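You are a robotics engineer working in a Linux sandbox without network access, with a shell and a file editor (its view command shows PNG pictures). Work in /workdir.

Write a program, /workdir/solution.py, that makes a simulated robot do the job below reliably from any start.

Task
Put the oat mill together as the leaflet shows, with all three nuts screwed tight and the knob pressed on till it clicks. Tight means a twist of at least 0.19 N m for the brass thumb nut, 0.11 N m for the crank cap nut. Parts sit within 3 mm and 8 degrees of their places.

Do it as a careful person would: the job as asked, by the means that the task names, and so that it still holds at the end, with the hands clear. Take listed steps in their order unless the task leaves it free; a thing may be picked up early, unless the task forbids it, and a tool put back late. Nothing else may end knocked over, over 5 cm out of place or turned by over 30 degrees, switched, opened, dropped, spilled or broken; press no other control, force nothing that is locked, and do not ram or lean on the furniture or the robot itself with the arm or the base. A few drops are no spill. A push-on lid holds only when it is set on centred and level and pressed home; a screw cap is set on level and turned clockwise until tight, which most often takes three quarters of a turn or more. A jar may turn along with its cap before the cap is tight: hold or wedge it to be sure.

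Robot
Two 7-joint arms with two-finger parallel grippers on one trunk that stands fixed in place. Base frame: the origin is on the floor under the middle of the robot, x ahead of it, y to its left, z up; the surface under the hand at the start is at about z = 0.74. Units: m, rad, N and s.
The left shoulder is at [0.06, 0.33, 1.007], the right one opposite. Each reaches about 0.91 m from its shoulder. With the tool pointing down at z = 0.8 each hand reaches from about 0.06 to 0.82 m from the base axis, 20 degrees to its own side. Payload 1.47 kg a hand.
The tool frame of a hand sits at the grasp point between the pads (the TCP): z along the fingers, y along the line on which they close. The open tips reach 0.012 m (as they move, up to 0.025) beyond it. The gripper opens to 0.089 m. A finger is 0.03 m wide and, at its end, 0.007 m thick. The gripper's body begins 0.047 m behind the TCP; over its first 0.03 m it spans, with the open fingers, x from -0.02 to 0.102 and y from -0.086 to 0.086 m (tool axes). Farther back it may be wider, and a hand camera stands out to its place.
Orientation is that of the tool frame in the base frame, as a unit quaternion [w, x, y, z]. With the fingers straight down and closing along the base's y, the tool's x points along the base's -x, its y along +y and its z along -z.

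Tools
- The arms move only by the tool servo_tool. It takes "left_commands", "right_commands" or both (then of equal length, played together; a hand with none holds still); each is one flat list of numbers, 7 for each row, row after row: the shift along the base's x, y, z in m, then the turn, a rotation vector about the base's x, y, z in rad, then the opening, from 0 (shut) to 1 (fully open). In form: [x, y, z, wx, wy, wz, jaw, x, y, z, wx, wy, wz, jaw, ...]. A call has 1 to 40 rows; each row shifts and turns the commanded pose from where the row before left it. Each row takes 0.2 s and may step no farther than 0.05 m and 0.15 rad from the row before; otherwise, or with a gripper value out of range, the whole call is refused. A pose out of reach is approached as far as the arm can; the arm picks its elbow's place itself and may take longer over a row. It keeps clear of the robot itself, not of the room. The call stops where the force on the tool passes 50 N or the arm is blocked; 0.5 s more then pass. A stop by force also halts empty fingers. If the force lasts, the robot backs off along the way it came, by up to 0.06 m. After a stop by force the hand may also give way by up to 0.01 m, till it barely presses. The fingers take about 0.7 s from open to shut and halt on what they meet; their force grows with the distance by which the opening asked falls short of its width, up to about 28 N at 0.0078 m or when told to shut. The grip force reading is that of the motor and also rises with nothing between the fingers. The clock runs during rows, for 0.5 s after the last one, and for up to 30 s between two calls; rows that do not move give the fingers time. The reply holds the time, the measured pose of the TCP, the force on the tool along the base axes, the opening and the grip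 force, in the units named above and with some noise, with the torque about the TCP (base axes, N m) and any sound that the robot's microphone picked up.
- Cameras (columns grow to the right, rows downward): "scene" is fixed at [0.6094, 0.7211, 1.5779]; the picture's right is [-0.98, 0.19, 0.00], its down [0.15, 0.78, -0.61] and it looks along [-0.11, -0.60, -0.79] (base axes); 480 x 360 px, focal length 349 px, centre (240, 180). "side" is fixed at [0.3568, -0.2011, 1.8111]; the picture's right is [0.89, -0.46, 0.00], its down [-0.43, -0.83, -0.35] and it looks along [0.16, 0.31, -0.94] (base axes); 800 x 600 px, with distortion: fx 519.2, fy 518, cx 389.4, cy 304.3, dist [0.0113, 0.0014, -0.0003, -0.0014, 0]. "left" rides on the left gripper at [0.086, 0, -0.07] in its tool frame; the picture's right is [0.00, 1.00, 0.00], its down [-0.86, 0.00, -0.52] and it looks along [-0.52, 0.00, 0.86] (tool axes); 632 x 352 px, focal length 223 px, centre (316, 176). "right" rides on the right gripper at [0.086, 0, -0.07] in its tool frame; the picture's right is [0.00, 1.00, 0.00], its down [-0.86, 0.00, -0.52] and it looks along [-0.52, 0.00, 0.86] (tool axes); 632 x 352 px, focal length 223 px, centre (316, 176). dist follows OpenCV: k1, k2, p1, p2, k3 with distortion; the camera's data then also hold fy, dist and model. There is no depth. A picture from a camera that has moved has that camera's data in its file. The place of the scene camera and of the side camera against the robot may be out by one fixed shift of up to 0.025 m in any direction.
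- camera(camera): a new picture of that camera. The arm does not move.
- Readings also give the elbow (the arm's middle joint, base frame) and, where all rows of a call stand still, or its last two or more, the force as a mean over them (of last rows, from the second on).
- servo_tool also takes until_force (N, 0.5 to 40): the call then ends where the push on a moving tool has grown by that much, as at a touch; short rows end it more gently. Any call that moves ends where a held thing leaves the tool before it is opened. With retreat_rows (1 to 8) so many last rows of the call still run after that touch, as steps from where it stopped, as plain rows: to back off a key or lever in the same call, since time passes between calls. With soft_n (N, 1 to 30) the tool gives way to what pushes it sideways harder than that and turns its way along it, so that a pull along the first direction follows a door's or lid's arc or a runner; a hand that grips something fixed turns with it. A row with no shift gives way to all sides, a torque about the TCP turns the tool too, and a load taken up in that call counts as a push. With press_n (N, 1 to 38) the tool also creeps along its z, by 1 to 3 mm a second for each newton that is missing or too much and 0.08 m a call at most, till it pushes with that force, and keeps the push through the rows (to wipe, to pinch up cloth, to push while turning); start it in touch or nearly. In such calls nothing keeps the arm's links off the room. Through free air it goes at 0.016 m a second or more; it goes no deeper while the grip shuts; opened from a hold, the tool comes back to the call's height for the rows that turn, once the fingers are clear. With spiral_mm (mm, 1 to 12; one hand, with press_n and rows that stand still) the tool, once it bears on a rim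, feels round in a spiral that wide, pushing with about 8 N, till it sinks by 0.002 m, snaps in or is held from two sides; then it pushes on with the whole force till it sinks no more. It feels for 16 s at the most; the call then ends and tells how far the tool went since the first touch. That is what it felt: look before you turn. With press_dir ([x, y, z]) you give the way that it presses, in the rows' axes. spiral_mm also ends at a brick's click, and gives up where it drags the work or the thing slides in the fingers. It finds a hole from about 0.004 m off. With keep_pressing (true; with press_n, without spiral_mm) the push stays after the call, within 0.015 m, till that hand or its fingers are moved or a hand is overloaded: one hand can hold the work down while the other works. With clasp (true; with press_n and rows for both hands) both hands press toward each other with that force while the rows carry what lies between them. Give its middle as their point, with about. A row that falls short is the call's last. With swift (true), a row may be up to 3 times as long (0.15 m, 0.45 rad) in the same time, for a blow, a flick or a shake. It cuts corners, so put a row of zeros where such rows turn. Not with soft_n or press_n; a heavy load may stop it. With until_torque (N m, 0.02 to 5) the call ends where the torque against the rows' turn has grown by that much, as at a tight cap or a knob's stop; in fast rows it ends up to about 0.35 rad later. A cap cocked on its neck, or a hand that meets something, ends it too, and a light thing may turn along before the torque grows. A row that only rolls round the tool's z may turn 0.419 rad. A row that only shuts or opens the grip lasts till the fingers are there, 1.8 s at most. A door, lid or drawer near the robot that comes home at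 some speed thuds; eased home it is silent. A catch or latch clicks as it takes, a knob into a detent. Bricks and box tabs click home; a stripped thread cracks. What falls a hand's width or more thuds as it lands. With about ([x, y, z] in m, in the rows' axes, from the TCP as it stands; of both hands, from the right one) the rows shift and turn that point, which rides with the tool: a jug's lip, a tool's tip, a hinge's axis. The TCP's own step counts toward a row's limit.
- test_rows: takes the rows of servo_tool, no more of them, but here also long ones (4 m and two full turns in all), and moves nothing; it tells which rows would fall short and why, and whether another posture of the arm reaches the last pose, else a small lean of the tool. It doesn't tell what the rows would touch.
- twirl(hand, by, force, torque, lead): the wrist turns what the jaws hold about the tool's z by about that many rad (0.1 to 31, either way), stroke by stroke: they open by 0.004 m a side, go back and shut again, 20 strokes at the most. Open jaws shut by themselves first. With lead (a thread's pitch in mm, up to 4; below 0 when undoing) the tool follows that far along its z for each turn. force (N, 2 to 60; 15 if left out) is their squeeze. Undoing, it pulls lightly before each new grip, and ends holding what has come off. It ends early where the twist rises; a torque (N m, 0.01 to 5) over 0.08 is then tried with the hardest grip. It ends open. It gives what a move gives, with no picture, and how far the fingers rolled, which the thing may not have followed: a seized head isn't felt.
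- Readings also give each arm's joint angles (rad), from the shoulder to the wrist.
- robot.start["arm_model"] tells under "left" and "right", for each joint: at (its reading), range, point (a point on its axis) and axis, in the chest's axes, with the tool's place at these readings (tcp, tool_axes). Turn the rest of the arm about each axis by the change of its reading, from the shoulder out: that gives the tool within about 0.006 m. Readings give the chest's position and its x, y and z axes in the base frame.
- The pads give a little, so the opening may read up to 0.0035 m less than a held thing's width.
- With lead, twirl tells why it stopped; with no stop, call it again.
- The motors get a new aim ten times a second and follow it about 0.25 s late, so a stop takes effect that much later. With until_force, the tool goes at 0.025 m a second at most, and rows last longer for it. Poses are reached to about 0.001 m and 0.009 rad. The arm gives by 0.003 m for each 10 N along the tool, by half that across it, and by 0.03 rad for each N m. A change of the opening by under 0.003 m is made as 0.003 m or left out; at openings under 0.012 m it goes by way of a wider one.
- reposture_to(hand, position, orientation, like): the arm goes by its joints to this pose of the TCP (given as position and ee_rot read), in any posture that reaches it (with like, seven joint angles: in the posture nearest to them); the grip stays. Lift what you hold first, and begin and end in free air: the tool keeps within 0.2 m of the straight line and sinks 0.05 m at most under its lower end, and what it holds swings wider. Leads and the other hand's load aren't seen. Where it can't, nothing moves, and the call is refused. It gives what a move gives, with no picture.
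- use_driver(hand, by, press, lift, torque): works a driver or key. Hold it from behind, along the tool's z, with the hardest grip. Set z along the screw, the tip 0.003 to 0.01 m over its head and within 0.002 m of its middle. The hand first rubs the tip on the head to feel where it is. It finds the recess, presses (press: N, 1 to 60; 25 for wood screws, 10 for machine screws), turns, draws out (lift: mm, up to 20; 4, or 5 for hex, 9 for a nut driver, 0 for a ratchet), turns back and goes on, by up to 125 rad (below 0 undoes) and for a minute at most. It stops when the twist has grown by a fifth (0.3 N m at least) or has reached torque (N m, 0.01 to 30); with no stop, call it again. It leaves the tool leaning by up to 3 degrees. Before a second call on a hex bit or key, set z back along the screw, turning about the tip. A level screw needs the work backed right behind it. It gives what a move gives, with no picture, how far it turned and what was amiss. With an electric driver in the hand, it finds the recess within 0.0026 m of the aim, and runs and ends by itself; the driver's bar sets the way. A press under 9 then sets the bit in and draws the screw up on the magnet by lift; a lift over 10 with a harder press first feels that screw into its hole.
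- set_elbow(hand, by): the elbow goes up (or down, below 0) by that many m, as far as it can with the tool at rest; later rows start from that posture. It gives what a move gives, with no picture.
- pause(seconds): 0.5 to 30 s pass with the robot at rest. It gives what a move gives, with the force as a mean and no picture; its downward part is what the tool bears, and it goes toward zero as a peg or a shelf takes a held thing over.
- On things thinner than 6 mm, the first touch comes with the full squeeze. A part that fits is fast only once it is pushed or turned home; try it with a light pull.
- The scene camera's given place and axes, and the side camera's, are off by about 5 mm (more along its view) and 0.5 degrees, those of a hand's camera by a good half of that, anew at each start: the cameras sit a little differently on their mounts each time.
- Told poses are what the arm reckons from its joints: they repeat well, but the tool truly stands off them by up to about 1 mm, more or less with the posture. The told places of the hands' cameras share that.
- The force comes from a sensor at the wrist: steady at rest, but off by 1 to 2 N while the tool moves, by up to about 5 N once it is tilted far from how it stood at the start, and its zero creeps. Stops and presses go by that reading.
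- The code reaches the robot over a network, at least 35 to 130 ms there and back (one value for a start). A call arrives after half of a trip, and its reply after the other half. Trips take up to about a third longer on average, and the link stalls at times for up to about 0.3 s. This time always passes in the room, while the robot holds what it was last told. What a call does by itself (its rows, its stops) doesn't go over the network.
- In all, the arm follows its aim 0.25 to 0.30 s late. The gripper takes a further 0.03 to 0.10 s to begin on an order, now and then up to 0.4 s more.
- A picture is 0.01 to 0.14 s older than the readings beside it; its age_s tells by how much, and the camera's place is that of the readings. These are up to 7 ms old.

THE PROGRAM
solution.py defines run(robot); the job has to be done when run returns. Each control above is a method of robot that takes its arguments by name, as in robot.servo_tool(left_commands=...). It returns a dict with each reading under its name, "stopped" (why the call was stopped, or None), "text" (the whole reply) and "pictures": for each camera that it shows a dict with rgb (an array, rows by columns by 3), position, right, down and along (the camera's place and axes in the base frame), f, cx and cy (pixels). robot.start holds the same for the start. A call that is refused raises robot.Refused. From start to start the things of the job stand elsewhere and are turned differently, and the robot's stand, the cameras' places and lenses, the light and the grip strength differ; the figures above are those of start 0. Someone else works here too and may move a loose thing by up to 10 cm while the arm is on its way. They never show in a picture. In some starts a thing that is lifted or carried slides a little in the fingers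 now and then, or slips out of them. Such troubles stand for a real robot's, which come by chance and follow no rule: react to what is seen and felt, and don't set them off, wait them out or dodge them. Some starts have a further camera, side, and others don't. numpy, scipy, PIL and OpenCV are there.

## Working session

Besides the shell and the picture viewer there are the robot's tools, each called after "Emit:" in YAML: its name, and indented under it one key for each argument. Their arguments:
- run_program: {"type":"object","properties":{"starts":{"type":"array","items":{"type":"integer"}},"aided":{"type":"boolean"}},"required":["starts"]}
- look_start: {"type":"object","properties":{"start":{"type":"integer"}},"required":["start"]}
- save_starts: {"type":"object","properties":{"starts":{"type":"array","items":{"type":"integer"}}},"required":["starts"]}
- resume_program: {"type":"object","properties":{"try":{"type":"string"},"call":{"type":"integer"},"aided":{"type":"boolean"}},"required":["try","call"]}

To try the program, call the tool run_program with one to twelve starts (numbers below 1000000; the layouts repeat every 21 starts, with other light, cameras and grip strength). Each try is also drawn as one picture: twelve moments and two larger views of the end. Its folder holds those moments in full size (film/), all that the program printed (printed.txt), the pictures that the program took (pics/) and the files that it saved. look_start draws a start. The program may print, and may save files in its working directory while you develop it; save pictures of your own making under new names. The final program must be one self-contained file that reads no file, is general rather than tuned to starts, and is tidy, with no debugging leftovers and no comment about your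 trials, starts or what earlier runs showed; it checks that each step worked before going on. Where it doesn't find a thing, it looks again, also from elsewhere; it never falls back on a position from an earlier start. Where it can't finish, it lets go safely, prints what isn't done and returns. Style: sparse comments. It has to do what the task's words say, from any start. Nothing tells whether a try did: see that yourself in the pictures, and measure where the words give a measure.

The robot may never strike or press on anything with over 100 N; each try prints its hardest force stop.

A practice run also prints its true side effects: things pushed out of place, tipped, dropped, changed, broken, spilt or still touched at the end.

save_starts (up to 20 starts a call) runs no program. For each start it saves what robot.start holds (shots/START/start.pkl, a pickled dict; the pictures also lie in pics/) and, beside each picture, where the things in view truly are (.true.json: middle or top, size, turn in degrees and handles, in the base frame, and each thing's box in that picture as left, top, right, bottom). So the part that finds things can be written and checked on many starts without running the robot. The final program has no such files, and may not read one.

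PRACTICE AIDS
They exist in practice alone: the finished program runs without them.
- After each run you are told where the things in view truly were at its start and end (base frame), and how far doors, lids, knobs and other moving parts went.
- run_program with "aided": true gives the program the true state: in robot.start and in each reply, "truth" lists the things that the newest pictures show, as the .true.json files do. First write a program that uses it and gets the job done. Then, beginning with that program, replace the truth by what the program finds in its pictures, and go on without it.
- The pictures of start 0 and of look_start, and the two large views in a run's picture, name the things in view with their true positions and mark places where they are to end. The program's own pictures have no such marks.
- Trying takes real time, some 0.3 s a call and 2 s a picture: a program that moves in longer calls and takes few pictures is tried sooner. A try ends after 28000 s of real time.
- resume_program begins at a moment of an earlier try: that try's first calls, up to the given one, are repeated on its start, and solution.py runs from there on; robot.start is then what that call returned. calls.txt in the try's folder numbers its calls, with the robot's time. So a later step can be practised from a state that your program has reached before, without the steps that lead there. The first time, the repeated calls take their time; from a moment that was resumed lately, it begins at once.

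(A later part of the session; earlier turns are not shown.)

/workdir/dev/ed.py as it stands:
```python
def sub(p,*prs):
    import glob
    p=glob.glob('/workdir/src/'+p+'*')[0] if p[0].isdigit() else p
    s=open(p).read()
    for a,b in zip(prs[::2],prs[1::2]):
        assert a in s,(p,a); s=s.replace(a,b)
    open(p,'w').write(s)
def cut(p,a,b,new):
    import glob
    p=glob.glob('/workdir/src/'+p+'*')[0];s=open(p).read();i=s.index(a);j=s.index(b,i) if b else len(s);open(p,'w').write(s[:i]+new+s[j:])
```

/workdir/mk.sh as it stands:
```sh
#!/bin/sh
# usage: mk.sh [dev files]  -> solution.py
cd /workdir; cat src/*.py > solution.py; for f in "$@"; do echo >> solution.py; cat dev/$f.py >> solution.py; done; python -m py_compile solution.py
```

```bash
cd /workdir/dev; python -c "
from ed import *
sub('70','if hold > 3:','if hold > 2.2:')"; timeout 200 python p2.py "[(14,90,'free'),(13,180,'gutter'),(9,90,'gutter')]"; cd ..; ./mk.sh draw hook d1
```

```text
thumb 180 g: inf (1s) | spacer 90 g: inf (2s) | crank 90 f: 22r>90 22r>90 10l>15 1 (16s) | 
```

Emit:
run_program:
  starts: [60,55,59,62,57,45,46,47,48,49,58,50]

```text
start 60: the program ran to its end; ended at 1111 s after 607 calls; force stops 0; side effects: none; picture: runs/029_start60/film.png
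truly, at the start (base frame, m): flour cup middle [0.463, -0.158, 0.765], turned -163.0 degrees; flour sieve middle [0.458, 0.253, 0.754], turned 75.0 degrees; spacer post middle [0.793, 0.291, 0.777], turned -78.0 degrees; spacer post middle [0.701, 0.223, 0.777], turned 1.0 degrees; spacer post middle [0.732, 0.25, 0.777], turned -90.0 degrees; spacer post middle [0.543, 0.263, 0.777], turned -94.0 degrees; burr deck middle [0.575, -0.01, 0.759], turned -90.0 degrees; mill axle middle [0.732, -0.175, 0.806], turned -90.0 degrees; cone burr middle [0.663, -0.445, 0.754], turned -170.0 degrees; ring burr middle [0.671, 0.322, 0.76], turned -36.0 degrees; mill hopper middle [0.597, 0.172, 0.77], turned -173.0 degrees; mill bridge middle [0.457, 0.058, 0.746], turned -86.0 degrees; mill crank middle [0.573, -0.158, 0.761], turned 99.0 degrees; brass thumb nut middle [0.627, -0.25, 0.757], turned -148.0 degrees; brass thumb nut middle [0.796, -0.249, 0.757], turned 171.0 degrees; crank cap nut middle [0.642, -0.315, 0.758], turned -90.0 degrees
truly, at the end (base frame, m): flour cup middle [0.682, -0.01, 0.787], turned 46.0 degrees; flour sieve middle [0.682, -0.01, 0.809], turned -71.0 degrees; spacer post middle [0.682, -0.076, 0.797], turned -9.0 degrees; spacer post middle [0.682, 0.056, 0.865], turned 23.0 degrees; spacer post middle [0.682, 0.057, 0.797], turned 20.0 degrees; spacer post middle [0.682, -0.075, 0.865], turned -81.0 degrees; burr deck middle [0.683, -0.009, 0.835], turned 90.0 degrees; mill axle middle [0.683, -0.01, 0.882], turned -150.0 degrees; cone burr middle [0.683, -0.01, 0.854], turned -30.0 degrees; ring burr middle [0.683, -0.01, 0.848], turned -89.0 degrees; mill hopper middle [0.683, -0.01, 0.866], turned -108.0 degrees; mill bridge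 middle [0.682, -0.01, 0.899], turned -90.0 degrees; mill crank middle [0.573, -0.158, 0.761], turned 99.0 degrees; brass thumb nut middle [0.627, -0.25, 0.757], turned -148.0 degrees; brass thumb nut middle [0.682, 0.056, 0.913], turned -138.0 degrees; crank cap nut middle [0.642, -0.315, 0.758], turned -90.0 degrees

start 55: the program ran to its end; ended at 1621 s after 777 calls; force stops 0; side effects: none; picture: runs/029_start55/film.png
truly, at the start (base frame, m): flour cup middle [0.329, -0.095, 0.767], turned -21.0 degrees; flour sieve middle [0.316, 0.406, 0.756], turned -25.0 degrees; spacer post middle [0.357, 0.269, 0.777], turned 148.0 degrees; spacer post middle [0.672, 0.381, 0.768], turned -1.0 degrees; spacer post middle [0.532, 0.3, 0.777], turned -90.0 degrees; spacer post middle [0.527, 0.396, 0.777], turned -114.0 degrees; burr deck middle [0.374, 0.074, 0.759], turned 92.0 degrees; mill axle middle [0.532, -0.125, 0.806], turned -90.0 degrees; cone burr middle [0.648, -0.217, 0.754], turned 10.0 degrees; ring burr middle [0.585, 0.25, 0.76], turned 5.0 degrees; mill hopper middle [0.445, 0.476, 0.761], turned -106.0 degrees; mill bridge middle [0.303, 0.04, 0.755], turned -90.0 degrees; mill crank middle [0.532, -0.349, 0.752], turned -16.0 degrees; brass thumb nut middle [0.306, -0.246, 0.757], turned 73.0 degrees; brass thumb nut middle [0.494, -0.192, 0.757], turned 79.0 degrees; crank cap nut middle [0.442, -0.265, 0.758], turned -90.0 degrees
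truly, at the end (base frame, m): flour cup middle [0.483, 0.04, 0.787], turned -6.0 degrees; flour sieve middle [0.484, 0.04, 0.809], turned -50.0 degrees; spacer post middle [0.483, -0.026, 0.865], turned -164.0 degrees; spacer post middle [0.483, 0.106, 0.865], turned -111.0 degrees; spacer post middle [0.482, 0.106, 0.797], turned -125.0 degrees; spacer post middle [0.483, -0.026, 0.797], turned 7.0 degrees; burr deck middle [0.483, 0.041, 0.835], turned -90.0 degrees; mill axle middle [0.482, 0.04, 0.882], turned -35.0 degrees; cone burr middle [0.482, 0.04, 0.854], turned -36.0 degrees; ring burr middle [0.483, 0.04, 0.848], turned 91.0 degrees; mill hopper middle [0.484, 0.04, 0.866], turned 45.0 degrees; mill bridge middle [0.482, 0.04, 0.899], turned 90.0 degrees; mill crank middle [0.479, 0.002, 0.924], turned -95.0 degrees; brass thumb nut middle [0.482, -0.026, 0.913], turned -53.0 degrees; brass thumb nut middle [0.482, 0.106, 0.913], turned -96.0 degrees; crank cap nut middle [0.482, 0.039, 0.939], turned 0.0 degrees

start 59: the program ran to its end; ended at 1751 s after 798 calls; force stops 0; side effects: none; picture: runs/029_start59/film.png
truly, at the start (base frame, m): flour cup middle [0.401, 0.171, 0.767], turned 43.0 degrees; flour sieve middle [0.735, 0.38, 0.749], turned 134.0 degrees; spacer post middle [0.736, 0.274, 0.768], turned 19.0 degrees; spacer post middle [0.614, 0.111, 0.777], turned -41.0 degrees; spacer post middle [0.632, 0.25, 0.777], turned -90.0 degrees; spacer post middle [0.388, 0.233, 0.777], turned 6.0 degrees; burr deck middle [0.475, -0.01, 0.759], turned -90.0 degrees; mill axle middle [0.632, -0.175, 0.806], turned -90.0 degrees; cone burr middle [0.796, -0.239, 0.754], turned -145.0 degrees; ring burr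 middle [0.442, 0.334, 0.76], turned -172.0 degrees; mill hopper middle [0.584, 0.415, 0.761], turned 1.0 degrees; mill bridge middle [0.382, 0.004, 0.755], turned -64.0 degrees; mill crank middle [0.384, -0.142, 0.757], turned 176.0 degrees; brass thumb nut middle [0.349, -0.235, 0.748], turned 33.0 degrees; brass thumb nut middle [0.695, -0.343, 0.757], turned -50.0 degrees; crank cap nut middle [0.542, -0.315, 0.758], turned -90.0 degrees
truly, at the end (base frame, m): flour cup middle [0.583, -0.01, 0.787], turned -103.0 degrees; flour sieve middle [0.583, -0.011, 0.809], turned -95.0 degrees; spacer post middle [0.582, -0.076, 0.865], turned 29.0 degrees; spacer post middle [0.582, 0.056, 0.797], turned 123.0 degrees; spacer post middle [0.582, 0.056, 0.865], turned -22.0 degrees; spacer post middle [0.582, -0.076, 0.797], turned 153.0 degrees; burr deck middle [0.582, -0.011, 0.835], turned 90.0 degrees; mill axle middle [0.582, -0.011, 0.882], turned -32.0 degrees; cone burr middle [0.582, -0.011, 0.854], turned -92.0 degrees; ring burr middle [0.583, -0.011, 0.848], turned -89.0 degrees; mill hopper middle [0.583, -0.011, 0.866], turned 4.0 degrees; mill bridge middle [0.582, -0.01, 0.899], turned 90.0 degrees; mill crank middle [0.581, -0.048, 0.924], turned -92.0 degrees; brass thumb nut middle [0.582, -0.076, 0.913], turned -28.0 degrees; brass thumb nut middle [0.582, 0.056, 0.913], turned 81.0 degrees; crank cap nut middle [0.582, -0.011, 0.938], turned 105.0 degrees

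start 62: the program ran to its end; ended at 1902 s after 908 calls; force stops 0; side effects: none; picture: runs/029_start62/film.png
truly, at the start (base frame, m): flour cup middle [0.644, 0.143, 0.767], turned -113.0 degrees; flour sieve middle [0.554, 0.365, 0.754], turned 30.0 degrees; spacer post middle [0.779, 0.142, 0.777], turned -45.0 degrees; spacer post middle [0.515, 0.169, 0.777], turned -137.0 degrees; spacer post middle [0.732, 0.25, 0.777], turned -90.0 degrees; spacer post middle [0.463, 0.123, 0.768], turned 163.0 degrees; burr deck middle [0.575, -0.01, 0.759], turned -90.0 degrees; mill axle middle [0.732, -0.175, 0.806], turned -90.0 degrees; cone burr middle [0.529, -0.302, 0.763], turned 179.0 degrees; ring burr middle [0.654, 0.29, 0.76], turned -125.0 degrees; mill hopper middle [0.699, 0.4, 0.761], turned -157.0 degrees; mill bridge middle [0.503, -0.01, 0.755], turned -90.0 degrees; mill crank middle [0.732, -0.344, 0.761], turned -24.0 degrees; brass thumb nut middle [0.595, -0.324, 0.757], turned -64.0 degrees; brass thumb nut middle [0.774, -0.049, 0.757], turned 158.0 degrees; crank cap nut middle [0.642, -0.315, 0.758], turned -90.0 degrees
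truly, at the end (base frame, m): flour cup middle [0.683, -0.01, 0.787], turned -73.0 degrees; flour sieve middle [0.684, -0.009, 0.809], turned 65.0 degrees; spacer post middle [0.682, -0.075, 0.865], turned -1.0 degrees; spacer post middle [0.683, 0.057, 0.797], turned -152.0 degrees; spacer post middle [0.683, 0.056, 0.865], turned -19.0 degrees; spacer post middle [0.683, -0.076, 0.797], turned 157.0 degrees; burr deck middle [0.683, -0.01, 0.835], turned 90.0 degrees; mill axle middle [0.683, -0.01, 0.882], turned -31.0 degrees; cone burr middle [0.683, -0.01, 0.854], turned -90.0 degrees; ring burr middle [0.683, -0.01, 0.848], turned 90.0 degrees; mill hopper middle [0.683, -0.009, 0.866], turned 168.0 degrees; mill bridge middle [0.683, -0.01, 0.899], turned -90.0 degrees; mill crank middle [0.682, -0.047, 0.924], turned -91.0 degrees; brass thumb nut middle [0.682, 0.056, 0.913], turned -139.0 degrees; brass thumb nut middle [0.682, -0.076, 0.913], turned 144.0 degrees; crank cap nut middle [0.683, -0.01, 0.938], turned 3.0 degrees

start 57: the program ran to its end; ended at 1739 s after 844 calls; force stops 0; side effects: none; picture: runs/029_start57/film.png
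truly, at the start (base frame, m): flour cup middle [0.77, 0.437, 0.767], turned 118.0 degrees; flour sieve middle [0.487, 0.219, 0.758], turned -79.0 degrees; spacer post middle [0.446, 0.379, 0.768], turned 95.0 degrees; spacer post middle [0.657, 0.487, 0.768], turned 59.0 degrees; spacer post middle [0.732, 0.35, 0.777], turned -90.0 degrees; spacer post middle [0.644, 0.53, 0.768], turned -124.0 degrees; burr deck middle [0.575, 0.09, 0.759], turned -90.0 degrees; mill axle middle [0.732, -0.075, 0.806], turned -90.0 degrees; cone burr middle [0.822, -0.136, 0.754], turned -23.0 degrees; ring burr middle [0.49, 0.433, 0.76], turned -83.0 degrees; mill hopper middle [0.579, 0.274, 0.77], turned -85.0 degrees; mill bridge middle [0.454, 0.019, 0.746], turned 85.0 degrees; mill crank middle [0.569, -0.134, 0.761], turned -81.0 degrees; brass thumb nut middle [0.587, -0.044, 0.757], turned 30.0 degrees; brass thumb nut middle [0.497, -0.137, 0.757], turned 165.0 degrees; crank cap nut middle [0.642, -0.215, 0.758], turned -90.0 degrees
truly, at the end (base frame, m): flour cup middle [0.683, 0.091, 0.787], turned 51.0 degrees; flour sieve middle [0.684, 0.09, 0.809], turned 64.0 degrees; spacer post middle [0.683, 0.025, 0.865], turned -34.0 degrees; spacer post middle [0.683, 0.157, 0.797], turned -106.0 degrees; spacer post middle [0.682, 0.024, 0.797], turned 5.0 degrees; spacer post middle [0.683, 0.157, 0.865], turned 24.0 degrees; burr deck middle [0.683, 0.09, 0.835], turned -90.0 degrees; mill axle middle [0.683, 0.09, 0.882], turned -91.0 degrees; cone burr middle [0.683, 0.09, 0.854], turned 30.0 degrees; ring burr middle [0.683, 0.09, 0.848], turned 89.0 degrees; mill hopper middle [0.684, 0.09, 0.866], turned -65.0 degrees; mill bridge middle [0.683, 0.09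, 0.899], turned -90.0 degrees; mill crank middle [0.682, 0.053, 0.924], turned -91.0 degrees; brass thumb nut middle [0.683, 0.156, 0.913], turned 110.0 degrees; brass thumb nut middle [0.683, 0.024, 0.913], turned -65.0 degrees; crank cap nut middle [0.683, 0.09, 0.938], turned 65.0 degrees

start 45: the program ran to its end; ended at 2568 s after 1357 calls; force stops 0; side effects: none; picture: runs/029_start45/film.png
truly, at the start (base frame, m): flour cup middle [0.541, 0.271, 0.767], turned 98.0 degrees; flour sieve middle [0.609, 0.363, 0.758], turned 155.0 degrees; spacer post middle [0.43, 0.107, 0.777], turned 152.0 degrees; spacer post middle [0.406, 0.291, 0.768], turned -147.0 degrees; spacer post middle [0.682, 0.35, 0.777], turned -90.0 degrees; spacer post middle [0.699, 0.436, 0.777], turned -32.0 degrees; burr deck middle [0.478, -0.052, 0.759], turned 119.0 degrees; mill axle middle [0.682, -0.075, 0.806], turned -90.0 degrees; cone burr middle [0.646, -0.225, 0.763], turned -90.0 degrees; ring burr middle [0.76, 0.392, 0.756], turned -66.0 degrees; mill hopper middle [0.654, 0.257, 0.77], turned 88.0 degrees; mill bridge middle [0.414, 0.427, 0.751], turned 94.0 degrees; mill crank middle [0.506, -0.202, 0.761], turned -51.0 degrees; brass thumb nut middle [0.723, -0.225, 0.757], turned 83.0 degrees; brass thumb nut middle [0.743, -0.165, 0.757], turned -59.0 degrees; crank cap nut middle [0.592, -0.215, 0.758], turned -90.0 degrees
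truly, at the end (base frame, m): flour cup middle [0.632, 0.089, 0.787], turned 67.0 degrees; flour sieve middle [0.633, 0.089, 0.809], turned -165.0 degrees; spacer post middle [0.632, 0.155, 0.797], turned 41.0 degrees; spacer post middle [0.631, 0.023, 0.865], turned 24.0 degrees; spacer post middle [0.632, 0.154, 0.865], turned -67.0 degrees; spacer post middle [0.631, 0.023, 0.797], turned 46.0 degrees; burr deck middle [0.632, 0.088, 0.835], turned -91.0 degrees; mill axle middle [0.632, 0.088, 0.882], turned 88.0 degrees; cone burr middle [0.632, 0.088, 0.854], turned 29.0 degrees; ring burr middle [0.632, 0.087, 0.848], turned -91.0 degrees; mill hopper middle [0.632, 0.087, 0.866], turned -102.0 degrees; mill bridge middle [0.631, 0.089, 0.899], turned 89.0 degrees; mill crank middle [0.63, 0.051, 0.924], turned -92.0 degrees; brass thumb nut middle [0.631, 0.023, 0.913], turned -147.0 degrees; brass thumb nut middle [0.632, 0.155, 0.913], turned -118.0 degrees; crank cap nut middle [0.631, 0.088, 0.938], turned 14.0 degrees

start 46: the program ran to its end; ended at 1505 s after 719 calls; force stops 0; side effects: none; picture: runs/029_start46/film.png
truly, at the start (base frame, m): flour cup middle [0.668, 0.445, 0.767], turned -160.0 degrees; flour sieve middle [0.58, 0.3, 0.758], turned 174.0 degrees; spacer post middle [0.646, -0.063, 0.777], turned 141.0 degrees; spacer post middle [0.595, 0.434, 0.777], turned -69.0 degrees; spacer post middle [0.732, 0.35, 0.777], turned -90.0 degrees; spacer post middle [0.529, 0.415, 0.777], turned 132.0 degrees; burr deck middle [0.575, 0.09, 0.759], turned -90.0 degrees; mill axle middle [0.732, -0.075, 0.806], turned -90.0 degrees; cone burr middle [0.578, -0.28, 0.759], turned 147.0 degrees; ring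 burr middle [0.795, 0.171, 0.76], turned -98.0 degrees; mill hopper middle [0.669, 0.26, 0.77], turned -81.0 degrees; mill bridge middle [0.503, 0.09, 0.755], turned -90.0 degrees; mill crank middle [0.543, -0.087, 0.761], turned -147.0 degrees; brass thumb nut middle [0.506, 0.215, 0.757], turned 65.0 degrees; brass thumb nut middle [0.781, -0.184, 0.757], turned 21.0 degrees; crank cap nut middle [0.642, -0.215, 0.758], turned -90.0 degrees
truly, at the end (base frame, m): flour cup middle [0.682, 0.091, 0.787], turned -118.0 degrees; flour sieve middle [0.683, 0.092, 0.809], turned -166.0 degrees; spacer post middle [0.682, 0.024, 0.865], turned -173.0 degrees; spacer post middle [0.682, 0.157, 0.797], turned 48.0 degrees; spacer post middle [0.682, 0.025, 0.797], turned -12.0 degrees; spacer post middle [0.682, 0.157, 0.865], turned -48.0 degrees; burr deck middle [0.682, 0.091, 0.835], turned 90.0 degrees; mill axle middle [0.682, 0.091, 0.882], turned -92.0 degrees; cone burr middle [0.682, 0.091, 0.854], turned -31.0 degrees; ring burr middle [0.682, 0.091, 0.848], turned 90.0 degrees; mill hopper middle [0.682, 0.091, 0.866], turned -13.0 degrees; mill bridge middle [0.682, 0.091, 0.899], turned -90.0 degrees; mill crank middle [0.68, 0.053, 0.924], turned -92.0 degrees; brass thumb nut middle [0.682, 0.156, 0.913], turned 152.0 degrees; brass thumb nut middle [0.682, 0.024, 0.913], turned 53.0 degrees; crank cap nut middle [0.681, 0.09, 0.938], turned 34.0 degrees

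start 47: the program ran to its end; ended at 1695 s after 860 calls; force stops 0; side effects: none; picture: runs/029_start47/film.png
truly, at the start (base frame, m): flour cup middle [0.493, 0.388, 0.767], turned -16.0 degrees; flour sieve middle [0.589, 0.396, 0.758], turned -174.0 degrees; spacer post middle [0.761, 0.346, 0.777], turned -160.0 degrees; spacer post middle [0.727, 0.49, 0.768], turned 59.0 degrees; spacer post middle [0.732, 0.3, 0.777], turned -90.0 degrees; spacer post middle [0.566, 0.266, 0.777], turned -48.0 degrees; burr deck middle [0.575, 0.04, 0.759], turned -90.0 degrees; mill axle middle [0.732, -0.125, 0.806], turned -90.0 degrees; cone burr middle [0.608, -0.367, 0.754], turned -110.0 degrees; ring burr middle [0.656, 0.283, 0.76], turned 123.0 degrees; mill hopper middle [0.568, 0.188, 0.77], turned 80.0 degrees; mill bridge middle [0.503, 0.04, 0.755], turned -90.0 degrees; mill crank middle [0.571, -0.125, 0.761], turned -90.0 degrees; brass thumb nut middle [0.729, -0.317, 0.757], turned -121.0 degrees; brass thumb nut middle [0.436, -0.001, 0.748], turned 39.0 degrees; crank cap nut middle [0.642, -0.265, 0.758], turned -90.0 degrees
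truly, at the end (base frame, m): flour cup middle [0.684, 0.04, 0.787], turned 87.0 degrees; flour sieve middle [0.684, 0.04, 0.809], turned -130.0 degrees; spacer post middle [0.682, -0.026, 0.865], turned -143.0 degrees; spacer post middle [0.683, -0.026, 0.797], turned -15.0 degrees; spacer post middle [0.683, 0.106, 0.865], turned -26.0 degrees; spacer post middle [0.683, 0.106, 0.797], turned -133.0 degrees; burr deck middle [0.683, 0.04, 0.835], turned 90.0 degrees; mill axle middle [0.683, 0.04, 0.882], turned -154.0 degrees; cone burr middle [0.682, 0.04, 0.854], turned -34.0 degrees; ring burr middle [0.683, 0.04, 0.848], turned 91.0 degrees; mill hopper middle [0.684, 0.04, 0.866], turned 139.0 degrees; mill bridge middle [0.682, 0.041, 0.899], turned 90.0 degrees; mill crank middle [0.68, 0.003, 0.924], turned -94.0 degrees; brass thumb nut middle [0.682, -0.026, 0.913], turned -175.0 degrees; brass thumb nut middle [0.682, 0.106, 0.913], turned 118.0 degrees; crank cap nut middle [0.683, 0.04, 0.938], turned -135.0 degrees

start 48: the program ran to its end; ended at 1969 s after 1050 calls; force stops 0; side effects: none; picture: runs/029_start48/film.png
truly, at the start (base frame, m): flour cup middle [0.306, 0.205, 0.767], turned 119.0 degrees; flour sieve middle [0.362, 0.405, 0.757], turned -31.0 degrees; spacer post middle [0.513, 0.228, 0.777], turned -57.0 degrees; spacer post middle [0.397, 0.31, 0.777], turned 180.0 degrees; spacer post middle [0.532, 0.3, 0.777], turned -90.0 degrees; spacer post middle [0.625, 0.133, 0.752], turned 69.0 degrees; burr deck middle [0.375, 0.04, 0.759], turned -90.0 degrees; mill axle middle [0.532, -0.125, 0.806], turned -90.0 degrees; cone burr middle [0.347, -0.27, 0.763], turned -61.0 degrees; ring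 burr middle [0.74, 0.354, 0.751], turned -178.0 degrees; mill hopper middle [0.449, 0.178, 0.77], turned -5.0 degrees; mill bridge middle [0.269, 0.018, 0.753], turned -80.0 degrees; mill crank middle [0.294, -0.17, 0.761], turned -65.0 degrees; brass thumb nut middle [0.557, -0.334, 0.753], turned 1.0 degrees; brass thumb nut middle [0.359, -0.123, 0.757], turned 63.0 degrees; crank cap nut middle [0.442, -0.265, 0.758], turned -90.0 degrees
truly, at the end (base frame, m): flour cup middle [0.483, 0.039, 0.787], turned 3.0 degrees; flour sieve middle [0.484, 0.039, 0.809], turned -57.0 degrees; spacer post middle [0.482, 0.106, 0.797], turned -42.0 degrees; spacer post middle [0.482, -0.026, 0.797], turned 133.0 degrees; spacer post middle [0.482, 0.106, 0.865], turned -21.0 degrees; spacer post middle [0.482, -0.025, 0.865], turned 107.0 degrees; burr deck middle [0.482, 0.04, 0.835], turned 90.0 degrees; mill axle middle [0.482, 0.04, 0.882], turned -27.0 degrees; cone burr middle [0.482, 0.04, 0.854], turned -27.0 degrees; ring burr middle [0.482, 0.04, 0.848], turned -91.0 degrees; mill hopper middle [0.482, 0.04, 0.866], turned 15.0 degrees; mill bridge middle [0.482, 0.04, 0.899], turned 90.0 degrees; mill crank middle [0.294, -0.17, 0.761], turned -65.0 degrees; brass thumb nut middle [0.557, -0.334, 0.753], turned 1.0 degrees; brass thumb nut middle [0.482, 0.106, 0.913], turned -71.0 degrees; crank cap nut middle [0.442, -0.265, 0.758], turned -90.0 degrees

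start 49: the program ran to its end; ended at 557 s after 360 calls; force stops 0; side effects: none; picture: runs/029_start49/film.png
truly, at the start (base frame, m): flour cup middle [0.497, 0.344, 0.767], turned 57.0 degrees; flour sieve middle [0.598, 0.469, 0.754], turned -154.0 degrees; spacer post middle [0.773, 0.498, 0.768], turned -155.0 degrees; spacer post middle [0.494, 0.491, 0.768], turned 83.0 degrees; spacer post middle [0.682, 0.35, 0.777], turned -90.0 degrees; spacer post middle [0.526, 0.251, 0.777], turned 150.0 degrees; burr deck middle [0.521, -0.052, 0.759], turned -96.0 degrees; mill axle middle [0.682, -0.075, 0.806], turned -90.0 degrees; cone burr middle [0.545, -0.228, 0.763], turned -33.0 degrees; ring burr middle [0.606, 0.301, 0.76], turned 154.0 degrees; mill hopper middle [0.825, 0.38, 0.761], turned 64.0 degrees; mill bridge middle [0.432, -0.123, 0.755], turned -103.0 degrees; mill crank middle [0.423, 0.076, 0.755], turned 130.0 degrees; brass thumb nut middle [0.728, -0.257, 0.757], turned 26.0 degrees; brass thumb nut middle [0.57, -0.319, 0.748], turned 48.0 degrees; crank cap nut middle [0.592, -0.215, 0.758], turned -90.0 degrees
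truly, at the end (base frame, m): flour cup middle [0.632, 0.089, 0.787], turned 23.0 degrees; flour sieve middle [0.631, 0.089, 0.809], turned -172.0 degrees; spacer post middle [0.632, 0.024, 0.797], turned 133.0 degrees; spacer post middle [0.494, 0.491, 0.768], turned 83.0 degrees; spacer post middle [0.682, 0.35, 0.777], turned -90.0 degrees; spacer post middle [0.633, 0.156, 0.797], turned 61.0 degrees; burr deck middle [0.633, 0.09, 0.91], turned 90.0 degrees; mill axle middle [0.682, -0.075, 0.806], turned -90.0 degrees; cone burr middle [0.545, -0.228, 0.763], turned -33.0 degrees; ring burr middle [0.606, 0.301, 0.76], turned 154.0 degrees; mill hopper middle [0.825, 0.38, 0.761], turned 64.0 degrees; mill bridge middle [0.432, -0.123, 0.755], turned -103.0 degrees; mill crank middle [0.423, 0.076, 0.755], turned 130.0 degrees; brass thumb nut middle [0.728, -0.257, 0.757], turned 26.0 degrees; brass thumb nut middle [0.57, -0.319, 0.748], turned 48.0 degrees; crank cap nut middle [0.592, -0.215, 0.758], turned -90.0 degrees

start 58: the program ran to its end; ended at 1248 s after 667 calls; force stops 0; side effects: none; picture: runs/029_start58/film.png
truly, at the start (base frame, m): flour cup middle [0.527, 0.422, 0.758], turned -34.0 degrees; flour sieve middle [0.484, 0.177, 0.758], turned -112.0 degrees; spacer post middle [0.589, 0.281, 0.777], turned 84.0 degrees; spacer post middle [0.723, 0.119, 0.761], turned 99.0 degrees; spacer post middle [0.632, 0.25, 0.777], turned -90.0 degrees; spacer post middle [0.78, 0.23, 0.768], turned 173.0 degrees; burr deck middle [0.475, -0.01, 0.759], turned -90.0 degrees; mill axle middle [0.632, -0.175, 0.806], turned -90.0 degrees; cone burr middle [0.698, -0.427, 0.754], turned 172.0 degrees; ring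 burr middle [0.698, 0.348, 0.757], turned -28.0 degrees; mill hopper middle [0.388, 0.347, 0.767], turned 7.0 degrees; mill bridge middle [0.403, -0.01, 0.755], turned -90.0 degrees; mill crank middle [0.419, -0.279, 0.761], turned -176.0 degrees; brass thumb nut middle [0.354, -0.176, 0.748], turned -74.0 degrees; brass thumb nut middle [0.521, -0.276, 0.757], turned -173.0 degrees; crank cap nut middle [0.542, -0.315, 0.758], turned -90.0 degrees
truly, at the end (base frame, m): flour cup middle [0.582, -0.011, 0.787], turned -171.0 degrees; flour sieve middle [0.582, -0.011, 0.809], turned -37.0 degrees; spacer post middle [0.582, -0.076, 0.797], turned 105.0 degrees; spacer post middle [0.582, -0.076, 0.865], turned -14.0 degrees; spacer post middle [0.582, 0.056, 0.797], turned -159.0 degrees; spacer post middle [0.582, 0.056, 0.865], turned -87.0 degrees; burr deck middle [0.583, -0.009, 0.835], turned 90.0 degrees; mill axle middle [0.583, -0.009, 0.882], turned -29.0 degrees; cone burr middle [0.583, -0.009, 0.854], turned -149.0 degrees; ring burr middle [0.582, -0.01, 0.848], turned -90.0 degrees; mill hopper middle [0.582, -0.01, 0.866], turned -44.0 degrees; mill bridge middle [0.582, -0.01, 0.899], turned 90.0 degrees; mill crank middle [0.418, -0.279, 0.761], turned -176.0 degrees; brass thumb nut middle [0.354, -0.176, 0.748], turned -74.0 degrees; brass thumb nut middle [0.582, 0.056, 0.913], turned -45.0 degrees; crank cap nut middle [0.542, -0.315, 0.758], turned -90.0 degrees

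start 50: the program ran to its end; ended at 496 s after 337 calls; force stops 0; side effects: none; picture: runs/029_start50/film.png
truly, at the start (base frame, m): flour cup middle [0.411, 0.132, 0.764], turned -176.0 degrees; flour sieve middle [0.544, 0.407, 0.756], turned 45.0 degrees; spacer post middle [0.552, -0.083, 0.777], turned 173.0 degrees; spacer post middle [0.433, 0.38, 0.777], turned 6.0 degrees; spacer post middle [0.682, 0.3, 0.777], turned -90.0 degrees; spacer post middle [0.404, 0.293, 0.768], turned -55.0 degrees; burr deck middle [0.525, 0.04, 0.759], turned -90.0 degrees; mill axle middle [0.682, -0.125, 0.806], turned -90.0 degrees; cone burr middle [0.724, -0.067, 0.763], turned 135.0 degrees; ring burr middle [0.732, 0.108, 0.76], turned 45.0 degrees; mill hopper middle [0.489, 0.287, 0.77], turned -32.0 degrees; mill bridge middle [0.434, -0.035, 0.755], turned -90.0 degrees; mill crank middle [0.447, -0.247, 0.767], turned 58.0 degrees; brass thumb nut middle [0.588, -0.389, 0.748], turned 31.0 degrees; brass thumb nut middle [0.409, -0.164, 0.748], turned -79.0 degrees; crank cap nut middle [0.592, -0.265, 0.758], turned -90.0 degrees
truly, at the end (base frame, m): flour cup middle [0.633, 0.041, 0.787], turned 130.0 degrees; flour sieve middle [0.633, 0.041, 0.809], turned 169.0 degrees; spacer post middle [0.633, 0.106, 0.797], turned 83.0 degrees; spacer post middle [0.633, -0.026, 0.797], turned 119.0 degrees; spacer post middle [0.682, 0.3, 0.777], turned -90.0 degrees; spacer post middle [0.404, 0.293, 0.768], turned -55.0 degrees; burr deck middle [0.632, 0.041, 0.9], turned 90.0 degrees; mill axle middle [0.682, -0.125, 0.806], turned -90.0 degrees; cone burr middle [0.724, -0.067, 0.763], turned 136.0 degrees; ring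 burr middle [0.732, 0.108, 0.76], turned 45.0 degrees; mill hopper middle [0.489, 0.287, 0.77], turned -32.0 degrees; mill bridge middle [0.434, -0.035, 0.755], turned -90.0 degrees; mill crank middle [0.447, -0.246, 0.761], turned 60.0 degrees; brass thumb nut middle [0.588, -0.389, 0.748], turned 31.0 degrees; brass thumb nut middle [0.409, -0.164, 0.748], turned -79.0 degrees; crank cap nut middle [0.592, -0.265, 0.758], turned -90.0 degrees
```

```bash
cd /workdir; dev/sm 29 | cut -c1-600
```

```text
45(3): found-bridge_1.19/30° found-knob_1.07/84° p3#223x4 slid4:2 p4#262x3 slid4:1 p4#270x7 p6#352x46 [6#451 cone burr does not go in.] slid6:4 p6#500x28 p9#665x3 p10#701x2 via11#710 found-bridge_1.16/0° [11#738 fingers missed bridge.] p11#762x4 slid11:2 p11#773x28 [11#851 bridge does not go in.] found-bridge_1.15/0° [11#888 bridge has been moved.] p11#912x2 via14#997 found-crank_1.17/14° found-cap_nut_1.10/0° found-knob_1.14/84° [14#1092 crank slipped out of fingers.] found-crank_1.21/14° found-cap_nut_1.09/0° [14#1143 crank slipped out of fingers.] found-crank_1.13/14° found-cap_nut_1.09/0° 
46(4): found-cone_burr_1.27/31° found-knob_1.16/83° p6#317x3 via7#328 p9#437x1 p13#569x1 [16#718 The mill is assembled.] cpu151
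47(5): found-knob_1.04/85° [0#115 there is no clear way for hand.] [1#159 there is no clear way for hand.] p4#301x1 p6#363x2 slid10:19 slid11:1 slid11:2 [15#694 cap nut is not tight.] found-knob_1.04/85° [16#732 knob cannot be taken as it lies.] found-knob_1.06/85° [16#753 knob cannot be taken as it lies.] found-knob_1.05/85° [16#774 knob cannot be taken as it lies.] found-knob_1.05/85° [16#795 knob cannot be taken as it lies.] found-knob_1.05/84° [16#816 knob cannot be taken as it lies.] found-knob_1.05/85° [16#837 knob cannot be taken as it lies.] found-knob_1.05/85° [16#858 Stopped: knob ca
48(6): found-knob_1.20/83° found-flour_sieve_1.19/22° found-spacer_post_1.09/0° found-spacer_post_0.92/81° found-thumb_nut_0.97/89° found-cone_burr_1.14/1° found-ring_burr_1.12/1° found-spacer_post_1.01/1° found-crank_1.11/14° p2#336x3 p4#402x24 p5#500x3 p8#613x36 [8#690 hopper does not go in.] found-knob_1.09/84° found-spacer_post_0.91/82° p10#908x3 p12#979x2 [12#998 thumb nut is not tight.] [12#1008 thumb nut is not tight.] [12#1016 thumb nut is not tight.] [12#1024 thumb nut is not tight.] [12#1033 thumb nut is not tight.] [12#1040 thumb nut is not tight.] [12#1047 Stopped: thumb nut is not
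49(7): found-knob_1.19/85° found-crank_1.24/90° p4#249x46 [4#356 burr deck does not go in.] [4#356 there is no place for burr deck.] [4#356 there is no place for burr deck.] [4#356 there is no place for burr deck.] [4#356 there is no place for burr deck.] [4#356 there is no place for burr deck.] [4#356 Stopped: there is no place for burr deck] cpu287
50(8): found-knob_1.23/85° found-flour_sieve_1.34/20° p3#221x3 p4#257x30 [4#333 burr deck does not go in.] [4#333 there is no place for burr deck.] [4#333 there is no place for burr deck.] [4#333 there is no place for burr deck.] [4#333 there is no place for burr deck.] [4#333 there is no place for burr deck.] [4#333 Stopped: there is no place for burr deck] cpu105
55(13): LEANT#2 found-knob_1.02/62° found-flour_sieve_1.20/21° p2#199x3 p3#236x2 p4#270x2 p5#305x2 p7#374x1 p8#418x1 p9#446x3 p10#482x2 p11#519x13 p16#751x5 [16#776 The mill is assembled.] cpu151
57(15): found-knob_1.10/84° p2#173x1 p3#204x3 p4#237x3 [6#291 hand cannot get there.] p6#340x5 p8#416x1 found-spacer_post_0.86/0° p9#509x3 p10#543x3 p11#585x8 p12#638x3 p13#686x3 p14#737x5 slid16:3 [16#843 The mill is assembled.] cpu133
58(16): found-knob_1.13/85° found-spacer_post_0.85/61° p3#238x1 p4#269x27 p9#487x1 p10#525x1 p12#591x2 [12#609 thumb nut is not tight.] [12#618 thumb nut is not tight.] [12#626 thumb nut is not tight.] [12#636 thumb nut is not tight.] [12#646 thumb nut is not tight.] [12#656 thumb nut is not tight.] [12#664 Stopped: thumb nut is not tight] cpu133
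59(17): found-crank_1.17/21° found-knob_1.17/84° found-cone_burr_1.18/1° found-flour_cup_1.31/0° [0#144 flour cup has been moved.] p3#256x3 p9#443x5 [10#471 spacer post slipped out of fingers.] found-spacer_post_1.17/0° p11#545x3 [16#730 knob slipped out of fingers.] found-knob_1.18/85° p16#780x1 [16#797 The mill is assembled.] cpu299
60(18): found-knob_1.14/85° found-burr_deck_1.21/0° [4#257 fingers missed burr deck.] p10#467x1 [12#547 thumb nut is not tight.] [12#556 thumb nut is not tight.] [12#565 thumb nut is not tight.] [12#575 thumb nut is not tight.] [12#585 thumb nut is not tight.] [12#595 thumb nut is not tight.] [12#605 Stopped: thumb nut is not tight] cpu121
62(20): found-knob_1.23/85° found-flour_sieve_1.28/0° [1#151 flour sieve has been moved.] p4#257x3 slid4:2 p4#269x2 slid5:4 [7#354 ring burr slipped out of fingers.] found-ring_burr_1.11/2° [7#376 ring burr slipped out of fingers.] found-ring_burr_1.12/2° [7#400 ring burr slipped out of fingers.] found-ring_burr_1.11/2° p10#525x1 p11#564x12 via14#680 found-crank_1.02/14° p14#757x1 [15#815 cap nut is not tight.] [15#830 cap nut is not tight.] [15#846 cap nut is not tight.] [15#861 cap nut is not tight.] [15#877 cap nut is not tight.] [15#892 cap nut is not tight.] [15#907 Stopped: cap nut is no
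```

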